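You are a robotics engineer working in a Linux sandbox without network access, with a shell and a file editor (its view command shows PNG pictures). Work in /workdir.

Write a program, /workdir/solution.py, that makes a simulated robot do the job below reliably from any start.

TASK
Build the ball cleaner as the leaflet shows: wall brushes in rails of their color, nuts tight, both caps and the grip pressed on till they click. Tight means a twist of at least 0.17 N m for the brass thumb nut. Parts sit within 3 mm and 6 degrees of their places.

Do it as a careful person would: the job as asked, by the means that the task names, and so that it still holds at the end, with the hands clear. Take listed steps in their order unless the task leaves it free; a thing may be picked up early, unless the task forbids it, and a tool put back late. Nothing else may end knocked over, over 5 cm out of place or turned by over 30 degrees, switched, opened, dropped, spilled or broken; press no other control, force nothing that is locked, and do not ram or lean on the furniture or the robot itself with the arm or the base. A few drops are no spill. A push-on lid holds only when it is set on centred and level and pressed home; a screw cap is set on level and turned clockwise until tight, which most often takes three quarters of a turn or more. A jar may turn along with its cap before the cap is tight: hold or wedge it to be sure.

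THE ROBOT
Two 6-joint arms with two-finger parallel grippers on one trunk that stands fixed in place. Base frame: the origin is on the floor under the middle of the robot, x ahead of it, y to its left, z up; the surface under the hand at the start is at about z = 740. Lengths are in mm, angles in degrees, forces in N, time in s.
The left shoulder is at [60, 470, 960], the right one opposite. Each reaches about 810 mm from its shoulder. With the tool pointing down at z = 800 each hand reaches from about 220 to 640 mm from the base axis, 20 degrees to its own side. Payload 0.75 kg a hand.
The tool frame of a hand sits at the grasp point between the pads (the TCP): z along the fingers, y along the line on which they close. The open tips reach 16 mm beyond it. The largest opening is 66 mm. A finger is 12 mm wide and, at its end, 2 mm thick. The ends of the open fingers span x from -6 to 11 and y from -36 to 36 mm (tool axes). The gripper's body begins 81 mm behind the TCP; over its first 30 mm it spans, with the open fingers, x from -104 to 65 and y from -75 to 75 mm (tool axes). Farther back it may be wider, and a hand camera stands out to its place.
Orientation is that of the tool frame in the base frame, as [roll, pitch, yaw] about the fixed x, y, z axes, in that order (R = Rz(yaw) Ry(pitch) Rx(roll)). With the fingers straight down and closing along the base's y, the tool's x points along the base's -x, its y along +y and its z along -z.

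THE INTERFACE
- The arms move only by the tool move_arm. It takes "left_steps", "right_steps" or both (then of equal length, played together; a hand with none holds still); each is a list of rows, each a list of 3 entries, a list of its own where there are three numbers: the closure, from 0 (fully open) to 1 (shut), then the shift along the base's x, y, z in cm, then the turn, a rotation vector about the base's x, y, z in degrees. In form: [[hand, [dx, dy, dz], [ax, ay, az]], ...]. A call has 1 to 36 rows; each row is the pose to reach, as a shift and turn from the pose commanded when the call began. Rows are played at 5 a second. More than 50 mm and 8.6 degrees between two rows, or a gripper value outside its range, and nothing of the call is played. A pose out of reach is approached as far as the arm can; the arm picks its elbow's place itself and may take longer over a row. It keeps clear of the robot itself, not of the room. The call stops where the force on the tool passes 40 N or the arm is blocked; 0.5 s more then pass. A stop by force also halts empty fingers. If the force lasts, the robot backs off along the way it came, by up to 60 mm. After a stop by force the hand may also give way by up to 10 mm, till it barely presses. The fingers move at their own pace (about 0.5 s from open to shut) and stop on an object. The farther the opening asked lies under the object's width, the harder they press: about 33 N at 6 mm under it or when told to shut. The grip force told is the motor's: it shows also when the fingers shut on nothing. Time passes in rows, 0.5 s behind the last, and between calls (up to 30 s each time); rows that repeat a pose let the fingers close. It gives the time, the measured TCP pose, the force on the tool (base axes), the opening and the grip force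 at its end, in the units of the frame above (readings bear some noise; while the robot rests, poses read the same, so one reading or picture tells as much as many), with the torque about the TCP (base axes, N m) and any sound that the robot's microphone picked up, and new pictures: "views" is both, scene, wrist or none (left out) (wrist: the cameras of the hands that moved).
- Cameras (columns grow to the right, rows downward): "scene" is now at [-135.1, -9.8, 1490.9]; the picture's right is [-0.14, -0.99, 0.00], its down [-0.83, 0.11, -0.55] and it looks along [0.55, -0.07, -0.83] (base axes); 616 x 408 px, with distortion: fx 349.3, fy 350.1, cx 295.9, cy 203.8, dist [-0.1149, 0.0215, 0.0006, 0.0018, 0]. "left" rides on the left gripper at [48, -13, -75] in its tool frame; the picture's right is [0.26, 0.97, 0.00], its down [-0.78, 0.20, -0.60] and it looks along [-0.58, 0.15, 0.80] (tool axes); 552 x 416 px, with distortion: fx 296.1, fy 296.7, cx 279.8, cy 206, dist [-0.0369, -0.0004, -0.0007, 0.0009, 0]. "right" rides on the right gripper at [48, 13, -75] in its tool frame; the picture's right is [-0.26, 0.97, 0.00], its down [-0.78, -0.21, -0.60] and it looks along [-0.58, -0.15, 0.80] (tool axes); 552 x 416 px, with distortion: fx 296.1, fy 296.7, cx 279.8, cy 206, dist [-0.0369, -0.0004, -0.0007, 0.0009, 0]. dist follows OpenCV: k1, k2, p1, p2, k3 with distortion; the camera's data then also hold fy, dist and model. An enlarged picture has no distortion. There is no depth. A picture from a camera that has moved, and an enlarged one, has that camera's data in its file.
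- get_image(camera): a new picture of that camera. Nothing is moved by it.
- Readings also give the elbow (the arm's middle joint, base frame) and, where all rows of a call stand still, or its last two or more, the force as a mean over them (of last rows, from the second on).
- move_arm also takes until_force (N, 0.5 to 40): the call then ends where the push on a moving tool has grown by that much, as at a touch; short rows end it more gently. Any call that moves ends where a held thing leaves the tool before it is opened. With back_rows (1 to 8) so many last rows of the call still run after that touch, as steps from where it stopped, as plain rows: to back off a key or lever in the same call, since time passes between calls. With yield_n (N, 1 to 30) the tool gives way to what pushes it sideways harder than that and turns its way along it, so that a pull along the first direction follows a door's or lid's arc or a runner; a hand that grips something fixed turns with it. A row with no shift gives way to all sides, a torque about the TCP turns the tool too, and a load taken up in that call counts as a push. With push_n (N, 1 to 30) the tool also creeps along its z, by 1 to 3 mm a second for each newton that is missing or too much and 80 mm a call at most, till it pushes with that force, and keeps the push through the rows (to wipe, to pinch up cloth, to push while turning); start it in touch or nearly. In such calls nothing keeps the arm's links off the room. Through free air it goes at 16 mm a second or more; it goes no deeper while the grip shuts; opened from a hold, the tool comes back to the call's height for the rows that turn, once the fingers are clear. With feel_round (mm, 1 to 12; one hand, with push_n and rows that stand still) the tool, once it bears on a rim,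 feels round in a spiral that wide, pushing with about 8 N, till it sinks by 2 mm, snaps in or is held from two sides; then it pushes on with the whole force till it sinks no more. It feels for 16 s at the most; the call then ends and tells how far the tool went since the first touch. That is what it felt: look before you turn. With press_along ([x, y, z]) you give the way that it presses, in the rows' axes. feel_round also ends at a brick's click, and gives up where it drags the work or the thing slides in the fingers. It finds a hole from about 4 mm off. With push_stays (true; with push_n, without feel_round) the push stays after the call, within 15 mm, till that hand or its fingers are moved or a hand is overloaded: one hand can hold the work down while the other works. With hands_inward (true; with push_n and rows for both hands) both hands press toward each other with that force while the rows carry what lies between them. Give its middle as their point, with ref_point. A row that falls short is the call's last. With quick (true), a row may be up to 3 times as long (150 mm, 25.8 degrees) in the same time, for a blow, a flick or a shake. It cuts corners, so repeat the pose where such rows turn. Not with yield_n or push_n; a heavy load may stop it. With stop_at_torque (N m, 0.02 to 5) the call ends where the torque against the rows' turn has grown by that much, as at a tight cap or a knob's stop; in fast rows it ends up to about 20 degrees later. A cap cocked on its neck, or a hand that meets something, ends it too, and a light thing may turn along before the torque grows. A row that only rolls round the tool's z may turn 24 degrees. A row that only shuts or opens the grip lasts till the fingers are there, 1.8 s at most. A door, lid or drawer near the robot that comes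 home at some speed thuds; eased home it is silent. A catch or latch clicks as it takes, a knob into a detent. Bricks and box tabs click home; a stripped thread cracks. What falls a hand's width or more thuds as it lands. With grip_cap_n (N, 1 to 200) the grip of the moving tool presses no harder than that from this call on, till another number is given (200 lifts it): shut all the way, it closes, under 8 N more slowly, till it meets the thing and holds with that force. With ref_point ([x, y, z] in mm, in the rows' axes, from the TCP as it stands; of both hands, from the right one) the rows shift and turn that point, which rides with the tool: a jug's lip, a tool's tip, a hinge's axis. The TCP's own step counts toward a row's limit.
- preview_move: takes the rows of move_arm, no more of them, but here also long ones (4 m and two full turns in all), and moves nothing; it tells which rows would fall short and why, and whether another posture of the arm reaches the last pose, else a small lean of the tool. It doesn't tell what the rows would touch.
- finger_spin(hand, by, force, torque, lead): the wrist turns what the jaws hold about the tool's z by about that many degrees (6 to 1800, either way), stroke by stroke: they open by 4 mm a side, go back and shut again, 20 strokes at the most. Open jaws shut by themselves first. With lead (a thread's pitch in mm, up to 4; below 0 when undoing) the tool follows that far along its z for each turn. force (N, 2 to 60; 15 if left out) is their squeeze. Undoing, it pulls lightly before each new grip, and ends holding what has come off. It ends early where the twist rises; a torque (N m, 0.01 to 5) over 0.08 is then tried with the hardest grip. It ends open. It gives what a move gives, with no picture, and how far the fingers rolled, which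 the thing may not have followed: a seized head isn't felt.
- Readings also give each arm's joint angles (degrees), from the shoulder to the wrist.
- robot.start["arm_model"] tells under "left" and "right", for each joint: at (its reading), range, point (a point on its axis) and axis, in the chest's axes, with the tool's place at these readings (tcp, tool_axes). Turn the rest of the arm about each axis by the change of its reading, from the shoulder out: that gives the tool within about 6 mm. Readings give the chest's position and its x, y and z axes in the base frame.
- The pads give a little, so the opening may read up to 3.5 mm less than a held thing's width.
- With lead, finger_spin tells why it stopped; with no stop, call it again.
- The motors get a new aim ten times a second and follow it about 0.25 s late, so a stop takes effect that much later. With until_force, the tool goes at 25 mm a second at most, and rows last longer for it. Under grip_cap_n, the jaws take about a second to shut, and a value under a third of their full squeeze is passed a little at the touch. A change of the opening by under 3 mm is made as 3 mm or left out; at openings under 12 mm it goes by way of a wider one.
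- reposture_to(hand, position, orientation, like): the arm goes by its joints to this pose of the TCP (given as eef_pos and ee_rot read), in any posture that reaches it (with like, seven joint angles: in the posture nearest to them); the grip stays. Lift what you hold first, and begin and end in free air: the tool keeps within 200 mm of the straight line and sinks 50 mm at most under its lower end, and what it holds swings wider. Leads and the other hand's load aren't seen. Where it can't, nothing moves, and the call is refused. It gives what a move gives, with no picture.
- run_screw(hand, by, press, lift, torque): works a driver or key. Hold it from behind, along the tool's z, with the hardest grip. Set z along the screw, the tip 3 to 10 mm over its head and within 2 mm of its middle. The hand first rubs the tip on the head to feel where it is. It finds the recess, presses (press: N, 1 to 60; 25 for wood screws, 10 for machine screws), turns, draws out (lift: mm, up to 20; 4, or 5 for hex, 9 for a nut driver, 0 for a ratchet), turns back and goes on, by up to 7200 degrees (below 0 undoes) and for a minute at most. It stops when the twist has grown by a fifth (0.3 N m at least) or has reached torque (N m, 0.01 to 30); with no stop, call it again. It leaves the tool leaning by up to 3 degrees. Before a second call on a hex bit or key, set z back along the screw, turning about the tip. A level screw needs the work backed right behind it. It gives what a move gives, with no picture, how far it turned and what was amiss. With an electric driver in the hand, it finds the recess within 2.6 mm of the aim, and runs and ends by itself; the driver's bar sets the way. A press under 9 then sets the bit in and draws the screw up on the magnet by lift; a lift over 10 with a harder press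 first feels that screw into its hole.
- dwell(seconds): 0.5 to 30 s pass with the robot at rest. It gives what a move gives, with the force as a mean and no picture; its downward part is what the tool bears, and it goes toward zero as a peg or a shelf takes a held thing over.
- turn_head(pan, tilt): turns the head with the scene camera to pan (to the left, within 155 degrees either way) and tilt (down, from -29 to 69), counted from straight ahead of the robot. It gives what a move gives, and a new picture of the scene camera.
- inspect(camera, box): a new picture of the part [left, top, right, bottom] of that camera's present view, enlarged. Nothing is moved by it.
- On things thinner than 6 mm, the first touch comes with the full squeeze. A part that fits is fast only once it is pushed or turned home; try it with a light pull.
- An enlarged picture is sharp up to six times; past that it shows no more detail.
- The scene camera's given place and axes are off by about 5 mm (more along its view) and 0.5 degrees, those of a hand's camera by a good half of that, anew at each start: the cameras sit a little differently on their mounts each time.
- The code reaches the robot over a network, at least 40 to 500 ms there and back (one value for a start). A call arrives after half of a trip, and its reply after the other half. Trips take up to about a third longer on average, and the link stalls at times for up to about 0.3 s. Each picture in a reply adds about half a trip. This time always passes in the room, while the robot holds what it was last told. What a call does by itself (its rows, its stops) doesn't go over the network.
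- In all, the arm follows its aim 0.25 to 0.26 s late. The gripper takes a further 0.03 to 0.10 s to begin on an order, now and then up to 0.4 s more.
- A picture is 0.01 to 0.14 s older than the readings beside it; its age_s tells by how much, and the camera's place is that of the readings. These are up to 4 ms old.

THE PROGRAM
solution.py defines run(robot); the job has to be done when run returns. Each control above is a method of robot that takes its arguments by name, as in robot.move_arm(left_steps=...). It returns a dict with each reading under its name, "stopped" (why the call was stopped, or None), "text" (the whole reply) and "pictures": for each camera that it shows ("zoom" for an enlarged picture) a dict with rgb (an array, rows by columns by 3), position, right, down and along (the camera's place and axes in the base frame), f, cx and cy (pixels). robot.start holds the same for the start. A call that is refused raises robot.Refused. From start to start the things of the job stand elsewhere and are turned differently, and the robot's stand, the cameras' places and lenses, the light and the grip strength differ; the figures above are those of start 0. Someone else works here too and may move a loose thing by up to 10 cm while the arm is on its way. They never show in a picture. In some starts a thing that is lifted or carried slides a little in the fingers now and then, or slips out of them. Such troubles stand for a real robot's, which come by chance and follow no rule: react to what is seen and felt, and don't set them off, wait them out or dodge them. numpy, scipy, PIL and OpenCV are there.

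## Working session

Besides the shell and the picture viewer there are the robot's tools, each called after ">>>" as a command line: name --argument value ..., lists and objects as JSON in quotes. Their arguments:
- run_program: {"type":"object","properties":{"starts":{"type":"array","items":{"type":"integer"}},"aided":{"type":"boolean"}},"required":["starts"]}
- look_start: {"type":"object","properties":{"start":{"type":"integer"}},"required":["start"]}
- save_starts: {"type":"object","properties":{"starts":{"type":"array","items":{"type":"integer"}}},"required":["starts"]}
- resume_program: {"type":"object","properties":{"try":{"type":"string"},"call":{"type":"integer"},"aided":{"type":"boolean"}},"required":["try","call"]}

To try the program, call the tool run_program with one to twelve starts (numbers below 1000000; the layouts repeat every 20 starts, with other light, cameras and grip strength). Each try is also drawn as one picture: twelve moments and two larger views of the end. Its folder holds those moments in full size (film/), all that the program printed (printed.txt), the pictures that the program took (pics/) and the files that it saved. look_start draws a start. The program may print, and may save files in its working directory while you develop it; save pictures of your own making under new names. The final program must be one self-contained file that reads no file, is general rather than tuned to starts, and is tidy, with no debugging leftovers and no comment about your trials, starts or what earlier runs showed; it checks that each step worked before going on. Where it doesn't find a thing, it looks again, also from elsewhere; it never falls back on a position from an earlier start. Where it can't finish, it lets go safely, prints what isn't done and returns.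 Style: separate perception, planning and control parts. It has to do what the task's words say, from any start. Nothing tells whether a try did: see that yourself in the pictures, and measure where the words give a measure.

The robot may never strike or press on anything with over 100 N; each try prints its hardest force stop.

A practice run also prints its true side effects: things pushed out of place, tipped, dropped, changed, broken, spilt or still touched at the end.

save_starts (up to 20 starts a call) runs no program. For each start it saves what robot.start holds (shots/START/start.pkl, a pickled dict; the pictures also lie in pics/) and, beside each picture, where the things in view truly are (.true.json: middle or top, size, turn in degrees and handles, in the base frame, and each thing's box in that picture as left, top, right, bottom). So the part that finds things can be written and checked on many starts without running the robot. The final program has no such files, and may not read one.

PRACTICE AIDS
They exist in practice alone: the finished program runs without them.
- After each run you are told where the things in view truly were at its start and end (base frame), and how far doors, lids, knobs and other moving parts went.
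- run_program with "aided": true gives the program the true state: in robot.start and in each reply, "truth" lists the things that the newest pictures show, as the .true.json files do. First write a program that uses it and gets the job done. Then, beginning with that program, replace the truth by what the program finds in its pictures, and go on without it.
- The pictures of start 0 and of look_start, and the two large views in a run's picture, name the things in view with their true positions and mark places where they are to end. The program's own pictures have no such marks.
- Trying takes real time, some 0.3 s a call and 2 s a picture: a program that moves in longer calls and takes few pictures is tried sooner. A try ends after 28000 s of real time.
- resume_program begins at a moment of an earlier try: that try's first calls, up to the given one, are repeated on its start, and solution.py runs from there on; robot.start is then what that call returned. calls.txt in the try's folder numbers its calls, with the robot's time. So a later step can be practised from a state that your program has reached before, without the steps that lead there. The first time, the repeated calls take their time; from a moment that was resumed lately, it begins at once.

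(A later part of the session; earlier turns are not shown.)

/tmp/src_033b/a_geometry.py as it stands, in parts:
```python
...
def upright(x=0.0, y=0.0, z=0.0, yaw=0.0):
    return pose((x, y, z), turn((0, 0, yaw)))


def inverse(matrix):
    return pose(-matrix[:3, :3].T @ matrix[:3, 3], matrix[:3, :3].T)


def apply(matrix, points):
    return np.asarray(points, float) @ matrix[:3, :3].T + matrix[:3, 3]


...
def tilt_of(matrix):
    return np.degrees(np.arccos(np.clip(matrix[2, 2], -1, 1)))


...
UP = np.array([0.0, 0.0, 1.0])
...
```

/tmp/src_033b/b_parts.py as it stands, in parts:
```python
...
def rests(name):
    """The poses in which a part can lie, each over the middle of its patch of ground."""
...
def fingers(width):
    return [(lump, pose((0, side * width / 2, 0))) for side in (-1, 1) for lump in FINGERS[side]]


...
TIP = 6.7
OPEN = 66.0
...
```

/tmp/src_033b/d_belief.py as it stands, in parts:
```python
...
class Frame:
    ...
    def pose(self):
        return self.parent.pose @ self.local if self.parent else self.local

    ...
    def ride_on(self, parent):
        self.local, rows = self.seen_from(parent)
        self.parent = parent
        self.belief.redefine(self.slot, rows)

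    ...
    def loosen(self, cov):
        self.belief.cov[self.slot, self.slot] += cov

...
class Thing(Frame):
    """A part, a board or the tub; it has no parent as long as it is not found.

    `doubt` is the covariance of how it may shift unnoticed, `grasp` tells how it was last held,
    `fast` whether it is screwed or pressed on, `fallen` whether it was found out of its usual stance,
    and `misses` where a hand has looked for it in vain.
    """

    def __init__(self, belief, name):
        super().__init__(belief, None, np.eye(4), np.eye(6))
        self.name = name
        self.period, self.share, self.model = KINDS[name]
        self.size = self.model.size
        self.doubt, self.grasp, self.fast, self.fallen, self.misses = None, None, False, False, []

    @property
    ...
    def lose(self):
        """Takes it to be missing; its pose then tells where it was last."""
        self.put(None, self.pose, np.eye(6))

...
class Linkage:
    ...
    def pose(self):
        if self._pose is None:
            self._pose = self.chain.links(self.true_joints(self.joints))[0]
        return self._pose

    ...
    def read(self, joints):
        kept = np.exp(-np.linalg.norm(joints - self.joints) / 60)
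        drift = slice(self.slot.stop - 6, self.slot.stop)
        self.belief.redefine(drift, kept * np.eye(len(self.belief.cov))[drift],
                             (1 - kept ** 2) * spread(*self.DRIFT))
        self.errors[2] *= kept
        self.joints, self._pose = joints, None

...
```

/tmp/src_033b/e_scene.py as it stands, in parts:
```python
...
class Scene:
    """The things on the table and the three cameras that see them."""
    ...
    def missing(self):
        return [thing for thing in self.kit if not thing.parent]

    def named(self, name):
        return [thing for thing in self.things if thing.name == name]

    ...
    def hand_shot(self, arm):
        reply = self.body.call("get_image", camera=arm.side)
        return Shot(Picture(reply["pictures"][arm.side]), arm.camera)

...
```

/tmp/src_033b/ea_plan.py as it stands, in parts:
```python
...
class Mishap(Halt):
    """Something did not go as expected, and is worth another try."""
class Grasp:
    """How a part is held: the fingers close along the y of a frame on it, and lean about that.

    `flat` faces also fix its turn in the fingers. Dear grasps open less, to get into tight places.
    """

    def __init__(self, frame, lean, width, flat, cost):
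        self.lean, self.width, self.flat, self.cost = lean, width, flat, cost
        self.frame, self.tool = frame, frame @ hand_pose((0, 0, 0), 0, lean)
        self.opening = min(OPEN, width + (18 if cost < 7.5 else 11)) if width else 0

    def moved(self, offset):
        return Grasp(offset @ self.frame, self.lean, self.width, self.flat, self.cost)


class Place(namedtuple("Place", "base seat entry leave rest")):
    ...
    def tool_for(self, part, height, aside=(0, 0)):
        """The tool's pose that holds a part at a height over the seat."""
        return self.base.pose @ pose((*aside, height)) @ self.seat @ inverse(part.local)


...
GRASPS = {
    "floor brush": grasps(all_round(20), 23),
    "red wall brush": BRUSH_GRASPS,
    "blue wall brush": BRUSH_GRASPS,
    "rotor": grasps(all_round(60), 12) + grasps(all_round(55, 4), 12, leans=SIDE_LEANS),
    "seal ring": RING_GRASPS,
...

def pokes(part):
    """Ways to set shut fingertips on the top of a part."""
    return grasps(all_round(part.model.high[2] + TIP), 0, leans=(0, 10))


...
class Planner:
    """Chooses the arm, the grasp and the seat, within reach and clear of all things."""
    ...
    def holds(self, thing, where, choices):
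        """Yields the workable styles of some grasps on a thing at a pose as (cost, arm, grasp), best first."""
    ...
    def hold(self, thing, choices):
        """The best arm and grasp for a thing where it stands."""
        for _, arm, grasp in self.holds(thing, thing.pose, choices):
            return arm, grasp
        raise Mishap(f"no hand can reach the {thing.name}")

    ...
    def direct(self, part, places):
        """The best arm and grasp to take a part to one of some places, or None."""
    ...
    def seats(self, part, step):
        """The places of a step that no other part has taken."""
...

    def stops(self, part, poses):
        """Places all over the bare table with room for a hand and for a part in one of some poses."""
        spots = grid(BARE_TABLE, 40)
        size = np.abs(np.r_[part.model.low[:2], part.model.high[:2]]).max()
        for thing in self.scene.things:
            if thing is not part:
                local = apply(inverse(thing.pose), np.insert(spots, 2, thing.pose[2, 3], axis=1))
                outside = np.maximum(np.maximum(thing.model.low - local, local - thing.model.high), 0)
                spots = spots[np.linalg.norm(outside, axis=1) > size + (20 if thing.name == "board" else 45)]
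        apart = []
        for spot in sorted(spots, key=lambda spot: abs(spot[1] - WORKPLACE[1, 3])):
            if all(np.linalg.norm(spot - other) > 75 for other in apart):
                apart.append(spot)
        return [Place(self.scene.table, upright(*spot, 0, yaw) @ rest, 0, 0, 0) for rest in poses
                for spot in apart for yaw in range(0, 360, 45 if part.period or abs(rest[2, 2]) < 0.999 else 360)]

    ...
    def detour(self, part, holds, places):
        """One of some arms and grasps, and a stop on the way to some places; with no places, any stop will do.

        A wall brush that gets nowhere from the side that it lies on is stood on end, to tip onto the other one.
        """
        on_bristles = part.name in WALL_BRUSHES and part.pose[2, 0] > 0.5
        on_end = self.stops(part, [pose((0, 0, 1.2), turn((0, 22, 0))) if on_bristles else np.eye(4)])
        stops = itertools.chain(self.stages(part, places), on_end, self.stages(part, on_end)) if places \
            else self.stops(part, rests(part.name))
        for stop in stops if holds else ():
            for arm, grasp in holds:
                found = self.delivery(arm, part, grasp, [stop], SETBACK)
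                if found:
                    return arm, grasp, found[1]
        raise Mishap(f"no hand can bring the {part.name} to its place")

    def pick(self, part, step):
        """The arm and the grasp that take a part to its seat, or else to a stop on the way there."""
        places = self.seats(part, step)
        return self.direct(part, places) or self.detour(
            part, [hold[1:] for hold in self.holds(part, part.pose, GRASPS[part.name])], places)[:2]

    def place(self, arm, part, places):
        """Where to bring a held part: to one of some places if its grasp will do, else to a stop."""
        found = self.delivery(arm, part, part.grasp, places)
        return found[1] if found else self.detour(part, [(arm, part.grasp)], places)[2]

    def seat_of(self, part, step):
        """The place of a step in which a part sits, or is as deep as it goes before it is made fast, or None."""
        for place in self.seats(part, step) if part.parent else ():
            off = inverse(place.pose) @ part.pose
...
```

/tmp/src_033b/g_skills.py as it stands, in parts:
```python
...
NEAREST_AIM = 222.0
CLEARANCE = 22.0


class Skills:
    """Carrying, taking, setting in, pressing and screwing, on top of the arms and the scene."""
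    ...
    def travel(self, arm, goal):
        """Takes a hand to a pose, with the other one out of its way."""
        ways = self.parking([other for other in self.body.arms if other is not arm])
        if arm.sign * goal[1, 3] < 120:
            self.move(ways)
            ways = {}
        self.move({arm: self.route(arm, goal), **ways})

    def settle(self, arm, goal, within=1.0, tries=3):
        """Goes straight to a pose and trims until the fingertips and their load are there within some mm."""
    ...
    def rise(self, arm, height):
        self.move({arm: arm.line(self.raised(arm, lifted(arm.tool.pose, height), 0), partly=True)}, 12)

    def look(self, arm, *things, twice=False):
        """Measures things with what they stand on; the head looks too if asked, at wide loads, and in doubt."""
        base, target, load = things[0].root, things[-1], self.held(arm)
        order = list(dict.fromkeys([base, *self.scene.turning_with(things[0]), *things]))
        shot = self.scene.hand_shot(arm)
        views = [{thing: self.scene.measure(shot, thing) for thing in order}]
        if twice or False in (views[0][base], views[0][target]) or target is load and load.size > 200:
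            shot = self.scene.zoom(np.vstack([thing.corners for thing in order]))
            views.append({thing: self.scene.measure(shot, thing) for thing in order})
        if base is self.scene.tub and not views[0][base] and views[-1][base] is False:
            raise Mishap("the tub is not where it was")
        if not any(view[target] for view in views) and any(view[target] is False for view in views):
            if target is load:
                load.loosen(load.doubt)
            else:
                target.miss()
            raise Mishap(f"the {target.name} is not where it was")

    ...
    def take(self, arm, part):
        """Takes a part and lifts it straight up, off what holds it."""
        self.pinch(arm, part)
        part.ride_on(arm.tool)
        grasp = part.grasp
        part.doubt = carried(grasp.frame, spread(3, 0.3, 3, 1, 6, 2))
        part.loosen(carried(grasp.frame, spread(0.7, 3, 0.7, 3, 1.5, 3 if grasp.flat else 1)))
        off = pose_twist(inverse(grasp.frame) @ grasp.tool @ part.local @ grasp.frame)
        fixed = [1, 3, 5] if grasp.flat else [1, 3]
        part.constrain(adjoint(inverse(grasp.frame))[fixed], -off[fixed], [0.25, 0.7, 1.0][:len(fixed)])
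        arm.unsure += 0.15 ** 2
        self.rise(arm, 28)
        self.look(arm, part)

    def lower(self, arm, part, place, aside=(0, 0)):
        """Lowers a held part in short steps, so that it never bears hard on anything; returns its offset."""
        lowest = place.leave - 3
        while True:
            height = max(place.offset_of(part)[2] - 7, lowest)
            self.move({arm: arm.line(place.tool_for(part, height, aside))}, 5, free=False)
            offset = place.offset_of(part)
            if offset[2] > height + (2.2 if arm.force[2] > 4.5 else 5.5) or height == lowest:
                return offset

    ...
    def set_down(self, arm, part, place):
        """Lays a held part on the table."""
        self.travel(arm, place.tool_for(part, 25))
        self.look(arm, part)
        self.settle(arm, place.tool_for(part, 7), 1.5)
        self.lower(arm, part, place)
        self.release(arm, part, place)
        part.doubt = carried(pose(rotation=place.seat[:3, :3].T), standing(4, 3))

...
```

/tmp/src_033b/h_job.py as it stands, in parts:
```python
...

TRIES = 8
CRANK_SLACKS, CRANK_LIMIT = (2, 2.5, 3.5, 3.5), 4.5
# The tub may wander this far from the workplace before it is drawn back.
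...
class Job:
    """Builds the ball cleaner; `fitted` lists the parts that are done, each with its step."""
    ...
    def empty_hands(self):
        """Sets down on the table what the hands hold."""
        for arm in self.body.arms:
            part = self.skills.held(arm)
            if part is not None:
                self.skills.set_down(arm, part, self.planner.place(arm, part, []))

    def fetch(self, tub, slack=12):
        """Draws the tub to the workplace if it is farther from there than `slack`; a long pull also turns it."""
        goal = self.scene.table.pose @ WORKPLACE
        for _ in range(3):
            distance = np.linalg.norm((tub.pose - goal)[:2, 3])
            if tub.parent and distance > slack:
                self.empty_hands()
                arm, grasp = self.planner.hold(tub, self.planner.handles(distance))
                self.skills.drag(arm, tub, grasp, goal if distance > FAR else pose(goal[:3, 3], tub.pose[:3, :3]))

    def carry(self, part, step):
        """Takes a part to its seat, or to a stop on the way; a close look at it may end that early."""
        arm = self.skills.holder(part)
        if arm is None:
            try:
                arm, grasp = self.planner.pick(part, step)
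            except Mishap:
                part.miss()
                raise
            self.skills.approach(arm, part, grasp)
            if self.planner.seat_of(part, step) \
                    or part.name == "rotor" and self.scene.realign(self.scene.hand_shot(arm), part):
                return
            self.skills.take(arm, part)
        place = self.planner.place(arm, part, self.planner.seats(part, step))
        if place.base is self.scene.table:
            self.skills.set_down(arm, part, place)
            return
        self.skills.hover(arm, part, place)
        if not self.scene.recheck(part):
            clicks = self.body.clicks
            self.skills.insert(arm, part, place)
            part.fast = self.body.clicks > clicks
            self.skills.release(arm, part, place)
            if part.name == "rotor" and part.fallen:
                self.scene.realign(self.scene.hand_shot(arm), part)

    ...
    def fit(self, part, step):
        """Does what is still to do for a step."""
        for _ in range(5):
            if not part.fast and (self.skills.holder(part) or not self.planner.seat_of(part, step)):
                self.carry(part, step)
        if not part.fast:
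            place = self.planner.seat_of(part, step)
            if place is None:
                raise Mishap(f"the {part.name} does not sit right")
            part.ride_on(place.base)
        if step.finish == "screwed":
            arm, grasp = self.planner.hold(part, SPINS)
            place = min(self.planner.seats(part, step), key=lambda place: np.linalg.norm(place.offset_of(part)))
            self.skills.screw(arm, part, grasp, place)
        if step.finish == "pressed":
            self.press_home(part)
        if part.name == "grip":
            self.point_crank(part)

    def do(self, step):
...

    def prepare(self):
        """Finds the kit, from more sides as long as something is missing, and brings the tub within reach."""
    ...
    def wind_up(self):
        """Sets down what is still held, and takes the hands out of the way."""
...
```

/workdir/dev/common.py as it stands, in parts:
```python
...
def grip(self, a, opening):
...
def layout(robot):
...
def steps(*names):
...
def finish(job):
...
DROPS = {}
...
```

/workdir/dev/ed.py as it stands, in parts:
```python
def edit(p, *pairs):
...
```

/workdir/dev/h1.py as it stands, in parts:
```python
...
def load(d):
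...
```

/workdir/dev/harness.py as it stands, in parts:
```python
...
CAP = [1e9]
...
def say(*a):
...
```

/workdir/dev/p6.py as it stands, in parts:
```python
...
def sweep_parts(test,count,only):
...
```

View /tmp/m.png

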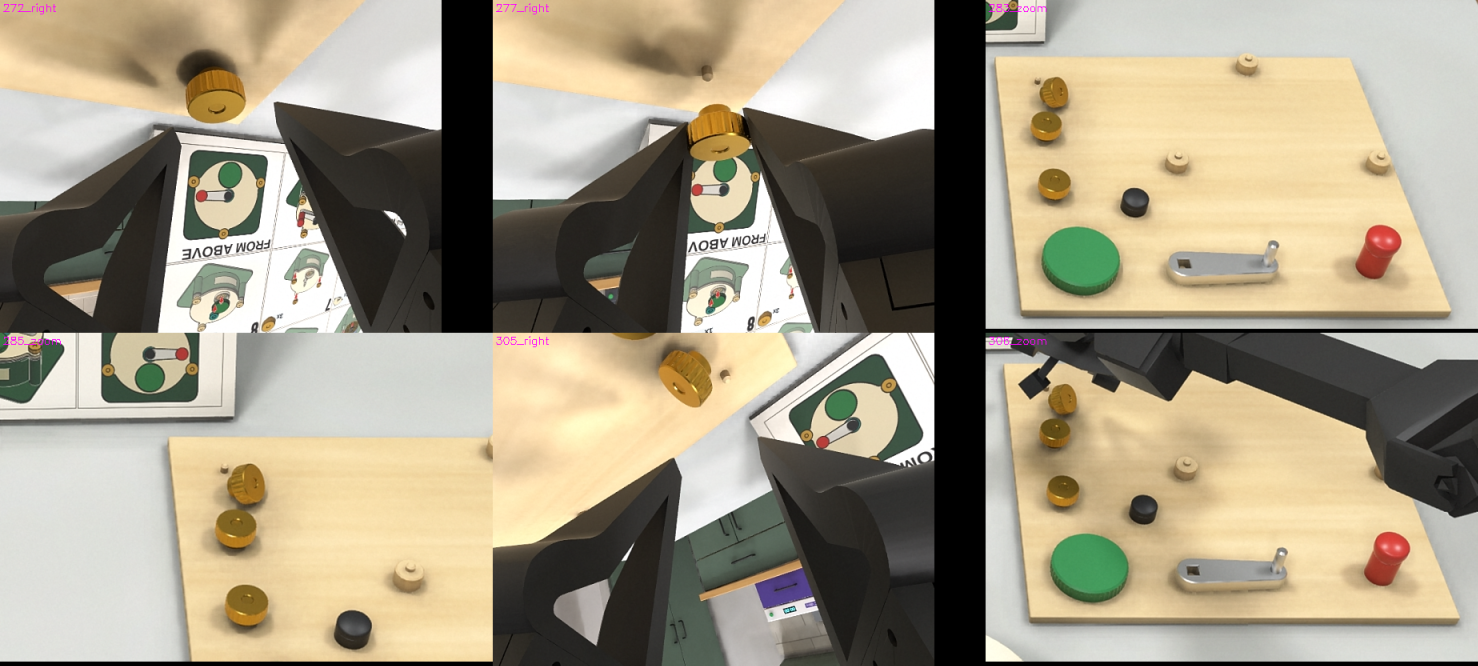

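```bash
cd /workdir && cat runs/03[345]_*/printed.txt | sort | uniq -c | sort -rn | head -20; grep -n "PINCH =\|TIP =\|OPEN =\|PINCH,\|def hand_pose" -A1 src/*.py | head -20
python3 - <<'E'
exec(open('dev/ed.py').read())
edit('src/d_belief.py',
('''    `fast` whether it is screwed or pressed on, `fallen` whether it was found out of its usual stance,
    and `misses` where a hand has looked for it in vain.
''','''    `fast` whether it is screwed or pressed on, `fallen` whether it was found out of its usual stance,
    `misses` where a hand has looked for it in vain, and `trust` how many more looks at it in the fingers
    may fail before it has to be set down.
'''),
('''        self.doubt, self.grasp, self.fast, self.fallen, self.misses = None, None, False, False, []
''','''        self.doubt, self.grasp, self.fast, self.fallen = None, None, False, False
        self.misses, self.trust = [], 0
'''))
edit('src/ea_plan.py',
('''    `flat` faces also fix its turn in the fingers. Dear grasps open less, to get into tight places.
    """

    def __init__(self, frame, lean, width, flat, cost):
        self.lean, self.width, self.flat, self.cost = lean, width, flat, cost
''','''    `flat` faces also fix its turn in the fingers; in a `rough` grasp it may roll any way.
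    Dear grasps open less, to get into tight places.
    """

    def __init__(self, frame, lean, width, flat, cost, rough=False):
        self.lean, self.width, self.flat, self.cost, self.rough = lean, width, flat, cost, rough
'''),
('''self.lean, self.width, self.flat, self.cost)
''','''self.lean, self.width, self.flat, self.cost, self.rough)
'''),
('''def pokes(part):
''','''def rough_grasps(part):
    """Grasps right across the middle of a part as it lies, whatever its shape is there."""
    points, found = apply(part.pose, part.model.points), []
    for yaw in range(0, 360, 15):
        frame = upright(*points.mean(0), yaw)
        along, across, _ = apply(inverse(frame), points).T
        width = 2 * np.abs(across[np.abs(along) < 12]).max(initial=0)
        found += [Grasp(inverse(part.pose) @ frame, lean, width, False, cost + lean / 10, rough=True)
                  for lean in (0, 15, 30, 42, 54) for cost in (0, 8) if 0 < width < OPEN - 6]
    return found


def pokes(part):
'''),
('''        """The arm and the grasp that take a part to its seat, or else to a stop on the way there."""
        places = self.seats(part, step)
        return self.direct(part, places) or self.detour(
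            part, [hold[1:] for hold in self.holds(part, part.pose, GRASPS[part.name])], places)[:2]
''','''        """The arm and the grasp that take a part to its seat, or else to a stop on the way there.

        Where there is none even after a second search for the part, a rough grasp takes it to any stop.
        """
        def to_stop(choices, onward):
            return self.detour(part, [hold[1:] for hold in self.holds(part, part.pose, choices)], onward)[:2]

        places = self.seats(part, step)
        try:
            return self.direct(part, places) or to_stop(GRASPS[part.name], places)
        except Mishap:
            return to_stop(rough_grasps(part) if part.misses else [], [])
'''))
edit('src/g_skills.py',
('''                load.loosen(load.doubt)
            else:
''','''                load.loosen(load.doubt)
                load.trust = max(0, load.trust - 1)
            else:
'''),
('''        part.ride_on(arm.tool)
        grasp = part.grasp
''','''        part.ride_on(arm.tool)
        grasp, part.trust = part.grasp, TRUST
'''),
('''    def lower(self, arm, part, place, aside=(0, 0)):
''','''    def take_roughly(self, arm, part):
        """Takes a part that may roll as the fingers shut, and lifts it."""
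        self.settle(arm, part.pose @ part.grasp.tool, 1.2)
        self.body.grip(arm, 0)
        part.ride_on(arm.tool)
        part.grasp.width, part.trust = max(arm.width, THINNEST), 0
        self.rise(arm, 28)

    def lower(self, arm, part, place, aside=(0, 0)):
'''),
('''        """Lays a held part on the table."""
        self.travel(arm, place.tool_for(part, 25))
''','''        """Lays a held part on the table; if it is not known how it lies in the fingers, it is then missing."""
        self.travel(arm, place.tool_for(part, 25))
        if not part.trust:
            self.lower(arm, part, place)
            part.lose()
            self.body.grip(arm, part.grasp.width + 14)
            self.rise(arm, 45)
            raise Mishap(f"the {part.name} had to be set down")
'''),
('''CLEARANCE = 22.0
''','''CLEARANCE = 22.0
TRUST, THINNEST = 2, 8.0
'''))
edit('src/h_job.py',
('''            self.skills.take(arm, part)
        place = self.planner.place(arm, part, self.planner.seats(part, step))
''','''            take = self.skills.take_roughly if grasp.rough else self.skills.take
            take(arm, part)
        place = self.planner.place(arm, part, self.planner.seats(part, step) if part.trust else [])
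'''),
('''TRIES = 8
''','''TRIES = 10
'''),
('''        for _ in range(3):
            try:
                self.empty_hands()
''','''        for _ in range(5):
            try:
                self.empty_hands()
'''))
E
cat > dev/p7.py <<'E'
# rough picks for fallen parts that have no proper one: python3 dev/p7.py COUNT names
src=open('dev/p6.py').read().split('def takeable')[0]; ARGS=sys.argv[1:] if 'sys' in dir() else __import__('sys').argv[1:]
import sys; sys.argv=sys.argv[:1]; exec(src)
def rough(job,part,step):
    P=job.planner; t=time.time()
    if next(P.holds(part,part.pose,GRASPS[part.name]),None): return '+'
    try:
        arm,g,pl=P.detour(part,[h[1:] for h in P.holds(part,part.pose,rough_grasps(part))],[])
        part.grasp=g; pl=P.place(arm,part,[])
        return f'{arm.side[0]}{g.lean}w{g.width:.0f}*{tilt_of(pl.seat):.0f}[{time.time()-t:.0f}s]'
    except Mishap: return f'FAIL({part.pose[0,3]:.0f},{part.pose[1,3]:.0f})'
sweep_parts(rough,int(ARGS[0]),ARGS[1])
E
timeout 500 python3 dev/p7.py 24 "nut,wall,bushing,crank,grip,cap,rotor" | cut -c1-260
```

```text
     35 The ball cleaner is built.
      6 Trouble: no hand can bring the nut to its place.
      4 Trouble: the lid slipped out of the fingers.
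      3 Not done: the nut.
      2 Trouble: the bushing does not go in.
      2 Trouble: a move was stopped: out of reach.
      1 Trouble: the seal ring is not where it was.
      1 Trouble: the rotor slipped out of the fingers.
      1 Trouble: the nut slipped out of the fingers.
      1 Trouble: the nut is not where it was.
      1 Trouble: the grip does not go in.
      1 Trouble: no hand can bring the blue wall brush to its place.
      1 Stopped: no hand can bring the nut to its place.
      1 Not done: the shaft cap.
      1 Not done: the port cap.
      1 Not done: the grip.
      1 Not done: the crank.
      1 Not done: the bushing.
src/b_parts.py:148:PINCH = np.array([3.0, 0.0, 11.0])
src/b_parts.py:149:TIP = 6.7
src/b_parts.py:150:OPEN = 66.0
src/b_parts.py-151-
--
src/b_parts.py:153:def hand_pose(spot, yaw=0.0, lean=0.0):
src/b_parts.py-154-    """The tool's pose with the fingers' pinch at a spot; it leans toward its camera."""
red wall brush   rest  90: 0.88 2s FAIL(608,165) FAIL(569,211) FAIL(604,185)
red wall brush   rest  90: 0.88 3s l15w58*90[0s] l15w58*90[0s] l15w58*90[0s] l15w54*90[0s] FAIL(585,160) FAIL(630,193) l42w50*90[0s] FAIL(575,224)
blue wall brush  rest  90: 0.79 2s FAIL(623,125) FAIL(609,59) FAIL(604,155) FAIL(643,197) FAIL(630,158)
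blue wall brush  rest  90: 0.96 2s l15w44*90[0s] FAIL(607,123)
red wall brush   rest  90: 1.00 2s 
red wall brush   rest  90: 1.00 2s 
blue wall brush  rest  90: 1.00 1s 
blue wall brush  rest  90: 1.00 1s 
rotor            rest   0: 1.00 1s 
rotor            rest 108: 1.00 1s 
rotor            rest 108: 0.96 1s FAIL(494,261)
rotor            rest 108: 0.96 1s FAIL(489,291)
nut              rest   0: 1.00 2s 
nut              rest  51: 0.92 4s r30w29*51[0s] r42w29*51[0s] r30w29*51[0s] r42w29*51[0s] r42w29*51[0s] r30w30*51[0s] r42w29*51[0s] FAIL(680,-84) r42w29*51[0s] r30w29*51[0s] FAIL(728,-187) r42w29*51[0s] r30w30*51[0s]
nut              rest  90: 0.96 2s r42w29*51[0s] FAIL(734,-114) r42w29*51[0s] r42w28*51[0s] r30w28*90[0s]
nut              rest 180: 0.92 2s FAIL(668,-102) FAIL(736,-146)
nut              rest   0: 1.00 2s 
nut              rest  51: 1.00 3s r30w29*51[0s] r42w27*0[0s] r15w29*51[0s] r0w30*51[1s] r15w30*51[1s]
nut              rest  90: 1.00 2s r15w30*51[1s] r42w29*51[0s]
nut              rest 180: 1.00 2s 
nut              rest   0: 1.00 2s 
nut              rest  51: 1.00 1s 
nut              rest  90: 1.00 2s 
nut              rest 180: 1.00 3s 
port cap         rest   0: 1.00 2s 
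port cap         rest  90: 1.00 2s 
port cap         rest 180: 1.00 4s 
bushing          rest   0: 1.00 2s 
bushing          rest  50: 1.00 1s 
bushing          rest  90: 1.00 1s 
bushing          rest 180: 1.00 3s 
crank            rest   0: 1.00 1s 
crank            rest  90: 1.00 1s 
crank            rest  90: 1.00 1s r0w30*90[1s]
grip             rest   0: 1.00 2s 
grip             rest  87: 1.00 1s 
shaft cap        rest   0: 1.00 2s 
shaft cap        rest  90: 1.00 1s 
shaft cap        rest 180: 1.00 3s 
```

```bash
cd /workdir && sed -i 's/np.abs(across\[np.abs(along) < 12\])/np.abs(across[np.abs(along) < 8])/' src/ea_plan.py && cat > dev/y5.py <<'E'
FORCE = set(); BLIND = {}
_pick = Planner.pick
def pick(self, part, step):
    if part in FORCE and part.fallen:
        try:
            r = self.detour(part, [h[1:] for h in self.holds(part, part.pose, rough_grasps(part))], [])[:2]
            say('DEV FORCED ROUGH'); return r
        except Mishap: pass
    return _pick(self, part, step)
Planner.pick = pick
_rough = Skills.take_roughly
def take_roughly(self, arm, part):
    FORCE.discard(part); w = part.grasp.width; print('ROUGH', part.name, part.pose[:3, 3].round(), 'tilt', round(tilt_of(part.pose)), 'w', round(w))
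    _rough(self, arm, part); print('  held', arm.width)
    self.scene.hand_shot(arm)
Skills.take_roughly = take_roughly
_measure = Scene.measure
def measure(self, shot, thing, doubt=None):
    if BLIND.get(thing.name) and any(thing.parent is a.tool for a in self.body.arms):
        if not thing.trust: BLIND.pop(thing.name)
        return False
    return _measure(self, shot, thing, doubt)
Scene.measure = measure
_sd = Skills.set_down
def sd(self, arm, part, place):
    BLIND.pop(part.name, None); _sd(self, arm, part, place)
Skills.set_down = sd
def main(robot):
    k = layout(robot); job = Job(robot); say('layout', k); CAP[0] = 560
    rng = np.random.default_rng(int(abs(robot.start['left_force'][0] * 1000 + robot.start['right_force'][1] * 100)) + k)
    job.prepare()
    todo = [['nut', 'nut'], ['red wall brush', 'blue wall brush'], ['nut', 'nut'], ['seal ring', 'lid', 'bushing']][k % 4]
    Skills.screw = lambda *a: True
    FORCE.update(job.scene.kit); BLIND.update({'lid': 1, 'seal ring': k % 8 == 3})
    FORCE.difference_update(job.scene.named('lid') + job.scene.named('seal ring'))
    for step in steps(*todo):
        if step.part not in ('seal ring', 'lid'): DROPS[step.part] = [int(rng.integers(3, 6))]
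        t0 = robot.time; say('######## STEP', step.part)
        try:
            job.do(step); print('OK', step.part, round(robot.time - t0))
        except Halt as h:
            say('GIVEN UP', h); print('GIVEN UP', step.part, h); job.wind_up()
    finish(job)
E
for k in 0 1 3; do timeout 300 python3 dev/mock.py dev/y5.py $k 2>&1 | tail -22; done; ./build.sh dev/y5.py
```

```text
Trouble: the nut was let go.
OK nut 89
Trouble: the nut was let go.
OK nut 87
robot time 212 cpu 28
Trouble: the red wall brush was let go.
OK red wall brush 81
Trouble: the blue wall brush was let go.
OK blue wall brush 56
robot time 174 cpu 6
Trouble: no hand can bring the seal ring to its place.
Trouble: no hand can bring the seal ring to its place.
Trouble: no hand can bring the seal ring to its place.
Trouble: no hand can bring the seal ring to its place.
Trouble: no hand can bring the seal ring to its place.
Trouble: no hand can bring the seal ring to its place.
Trouble: no hand can bring the seal ring to its place.
Trouble: no hand can bring the seal ring to its place.
GIVEN UP seal ring no hand can bring the seal ring to its place
Trouble: no hand can bring the seal ring to its place.
Trouble: no hand can bring the seal ring to its place.
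Trouble: no hand can bring the seal ring to its place.
Trouble: no hand can bring the seal ring to its place.
Trouble: no hand can bring the seal ring to its place.
Trouble: the lid is not where it was.
Trouble: the lid is not where it was.
Trouble: the lid had to be set down.
OK lid 66
Trouble: the bushing was let go.
Trouble: the bushing does not sit right.
OK bushing 195
robot time 323 cpu 45
```

```bash
cd /workdir && python3 - <<'E'
exec(open('dev/ed.py').read())
edit('src/ea_plan.py',
('''    def stops(self, part, poses):
        """Places all over the bare table with room for a hand and for a part in one of some poses."""
''','''    def stops(self, part, poses, leave=0):
        """Places all over the bare table with room for a hand and for a part in one of some poses."""
'''),
('''upright(*spot, 0, yaw) @ rest, 0, 0, 0) for rest in poses''','''upright(*spot, 0, yaw) @ rest, 0, leave, 0) for rest in poses'''),
('''        """One of some arms and grasps, and a stop on the way to some places; with no places, any stop will do.

        A wall brush''','''        """One of some arms and grasps, and a stop on the way to some places.

        With no places, any stop will do, even one over which the fingertips let go of the part a little early.
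        A wall brush'''),
('''            else self.stops(part, rests(part.name))
''','''            else self.stops(part, rests(part.name)) + self.stops(part, rests(part.name), TIP)
'''))
E
sed -i 's/if part in FORCE and part.fallen:/if part in FORCE and part.grasp is not None:/' dev/y5.py
for k in 0 1 3; do timeout 300 python3 dev/mock.py dev/y5.py $k 2>&1 | tail -22; done; ./build.sh dev/y5.py
```

```text
Trouble: the nut was let go.
ROUGH nut [ 380. -250.  757.] tilt 180 w 25
  held 22.179887162633328
Trouble: the nut had to be set down.
OK nut 119
Trouble: the nut was let go.
ROUGH nut [ 380. -250.  757.] tilt 180 w 25
  held 22.179887175875912
Trouble: the nut had to be set down.
OK nut 118
robot time 272 cpu 32
Trouble: the red wall brush was let go.
ROUGH red wall brush [406. 215. 753.] tilt 90 w 44
  held 41.86046164242745
Trouble: the red wall brush had to be set down.
OK red wall brush 106
Trouble: the blue wall brush was let go.
ROUGH blue wall brush [406. 215. 753.] tilt 90 w 44
  held 41.86046163836903
Trouble: the blue wall brush had to be set down.
OK blue wall brush 121
robot time 263 cpu 12
Trouble: the seal ring is not where it was.
Trouble: the seal ring is not where it was.
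Trouble: the seal ring had to be set down.
OK seal ring 67
Trouble: the lid is not where it was.
Trouble: the lid is not where it was.
Trouble: the lid had to be set down.
OK lid 74
Trouble: the bushing was let go.
ROUGH bushing [380. 200. 759.] tilt 180 w 30
  held 27.19815085197242
Trouble: the bushing had to be set down.
OK bushing 154
robot time 332 cpu 25
```

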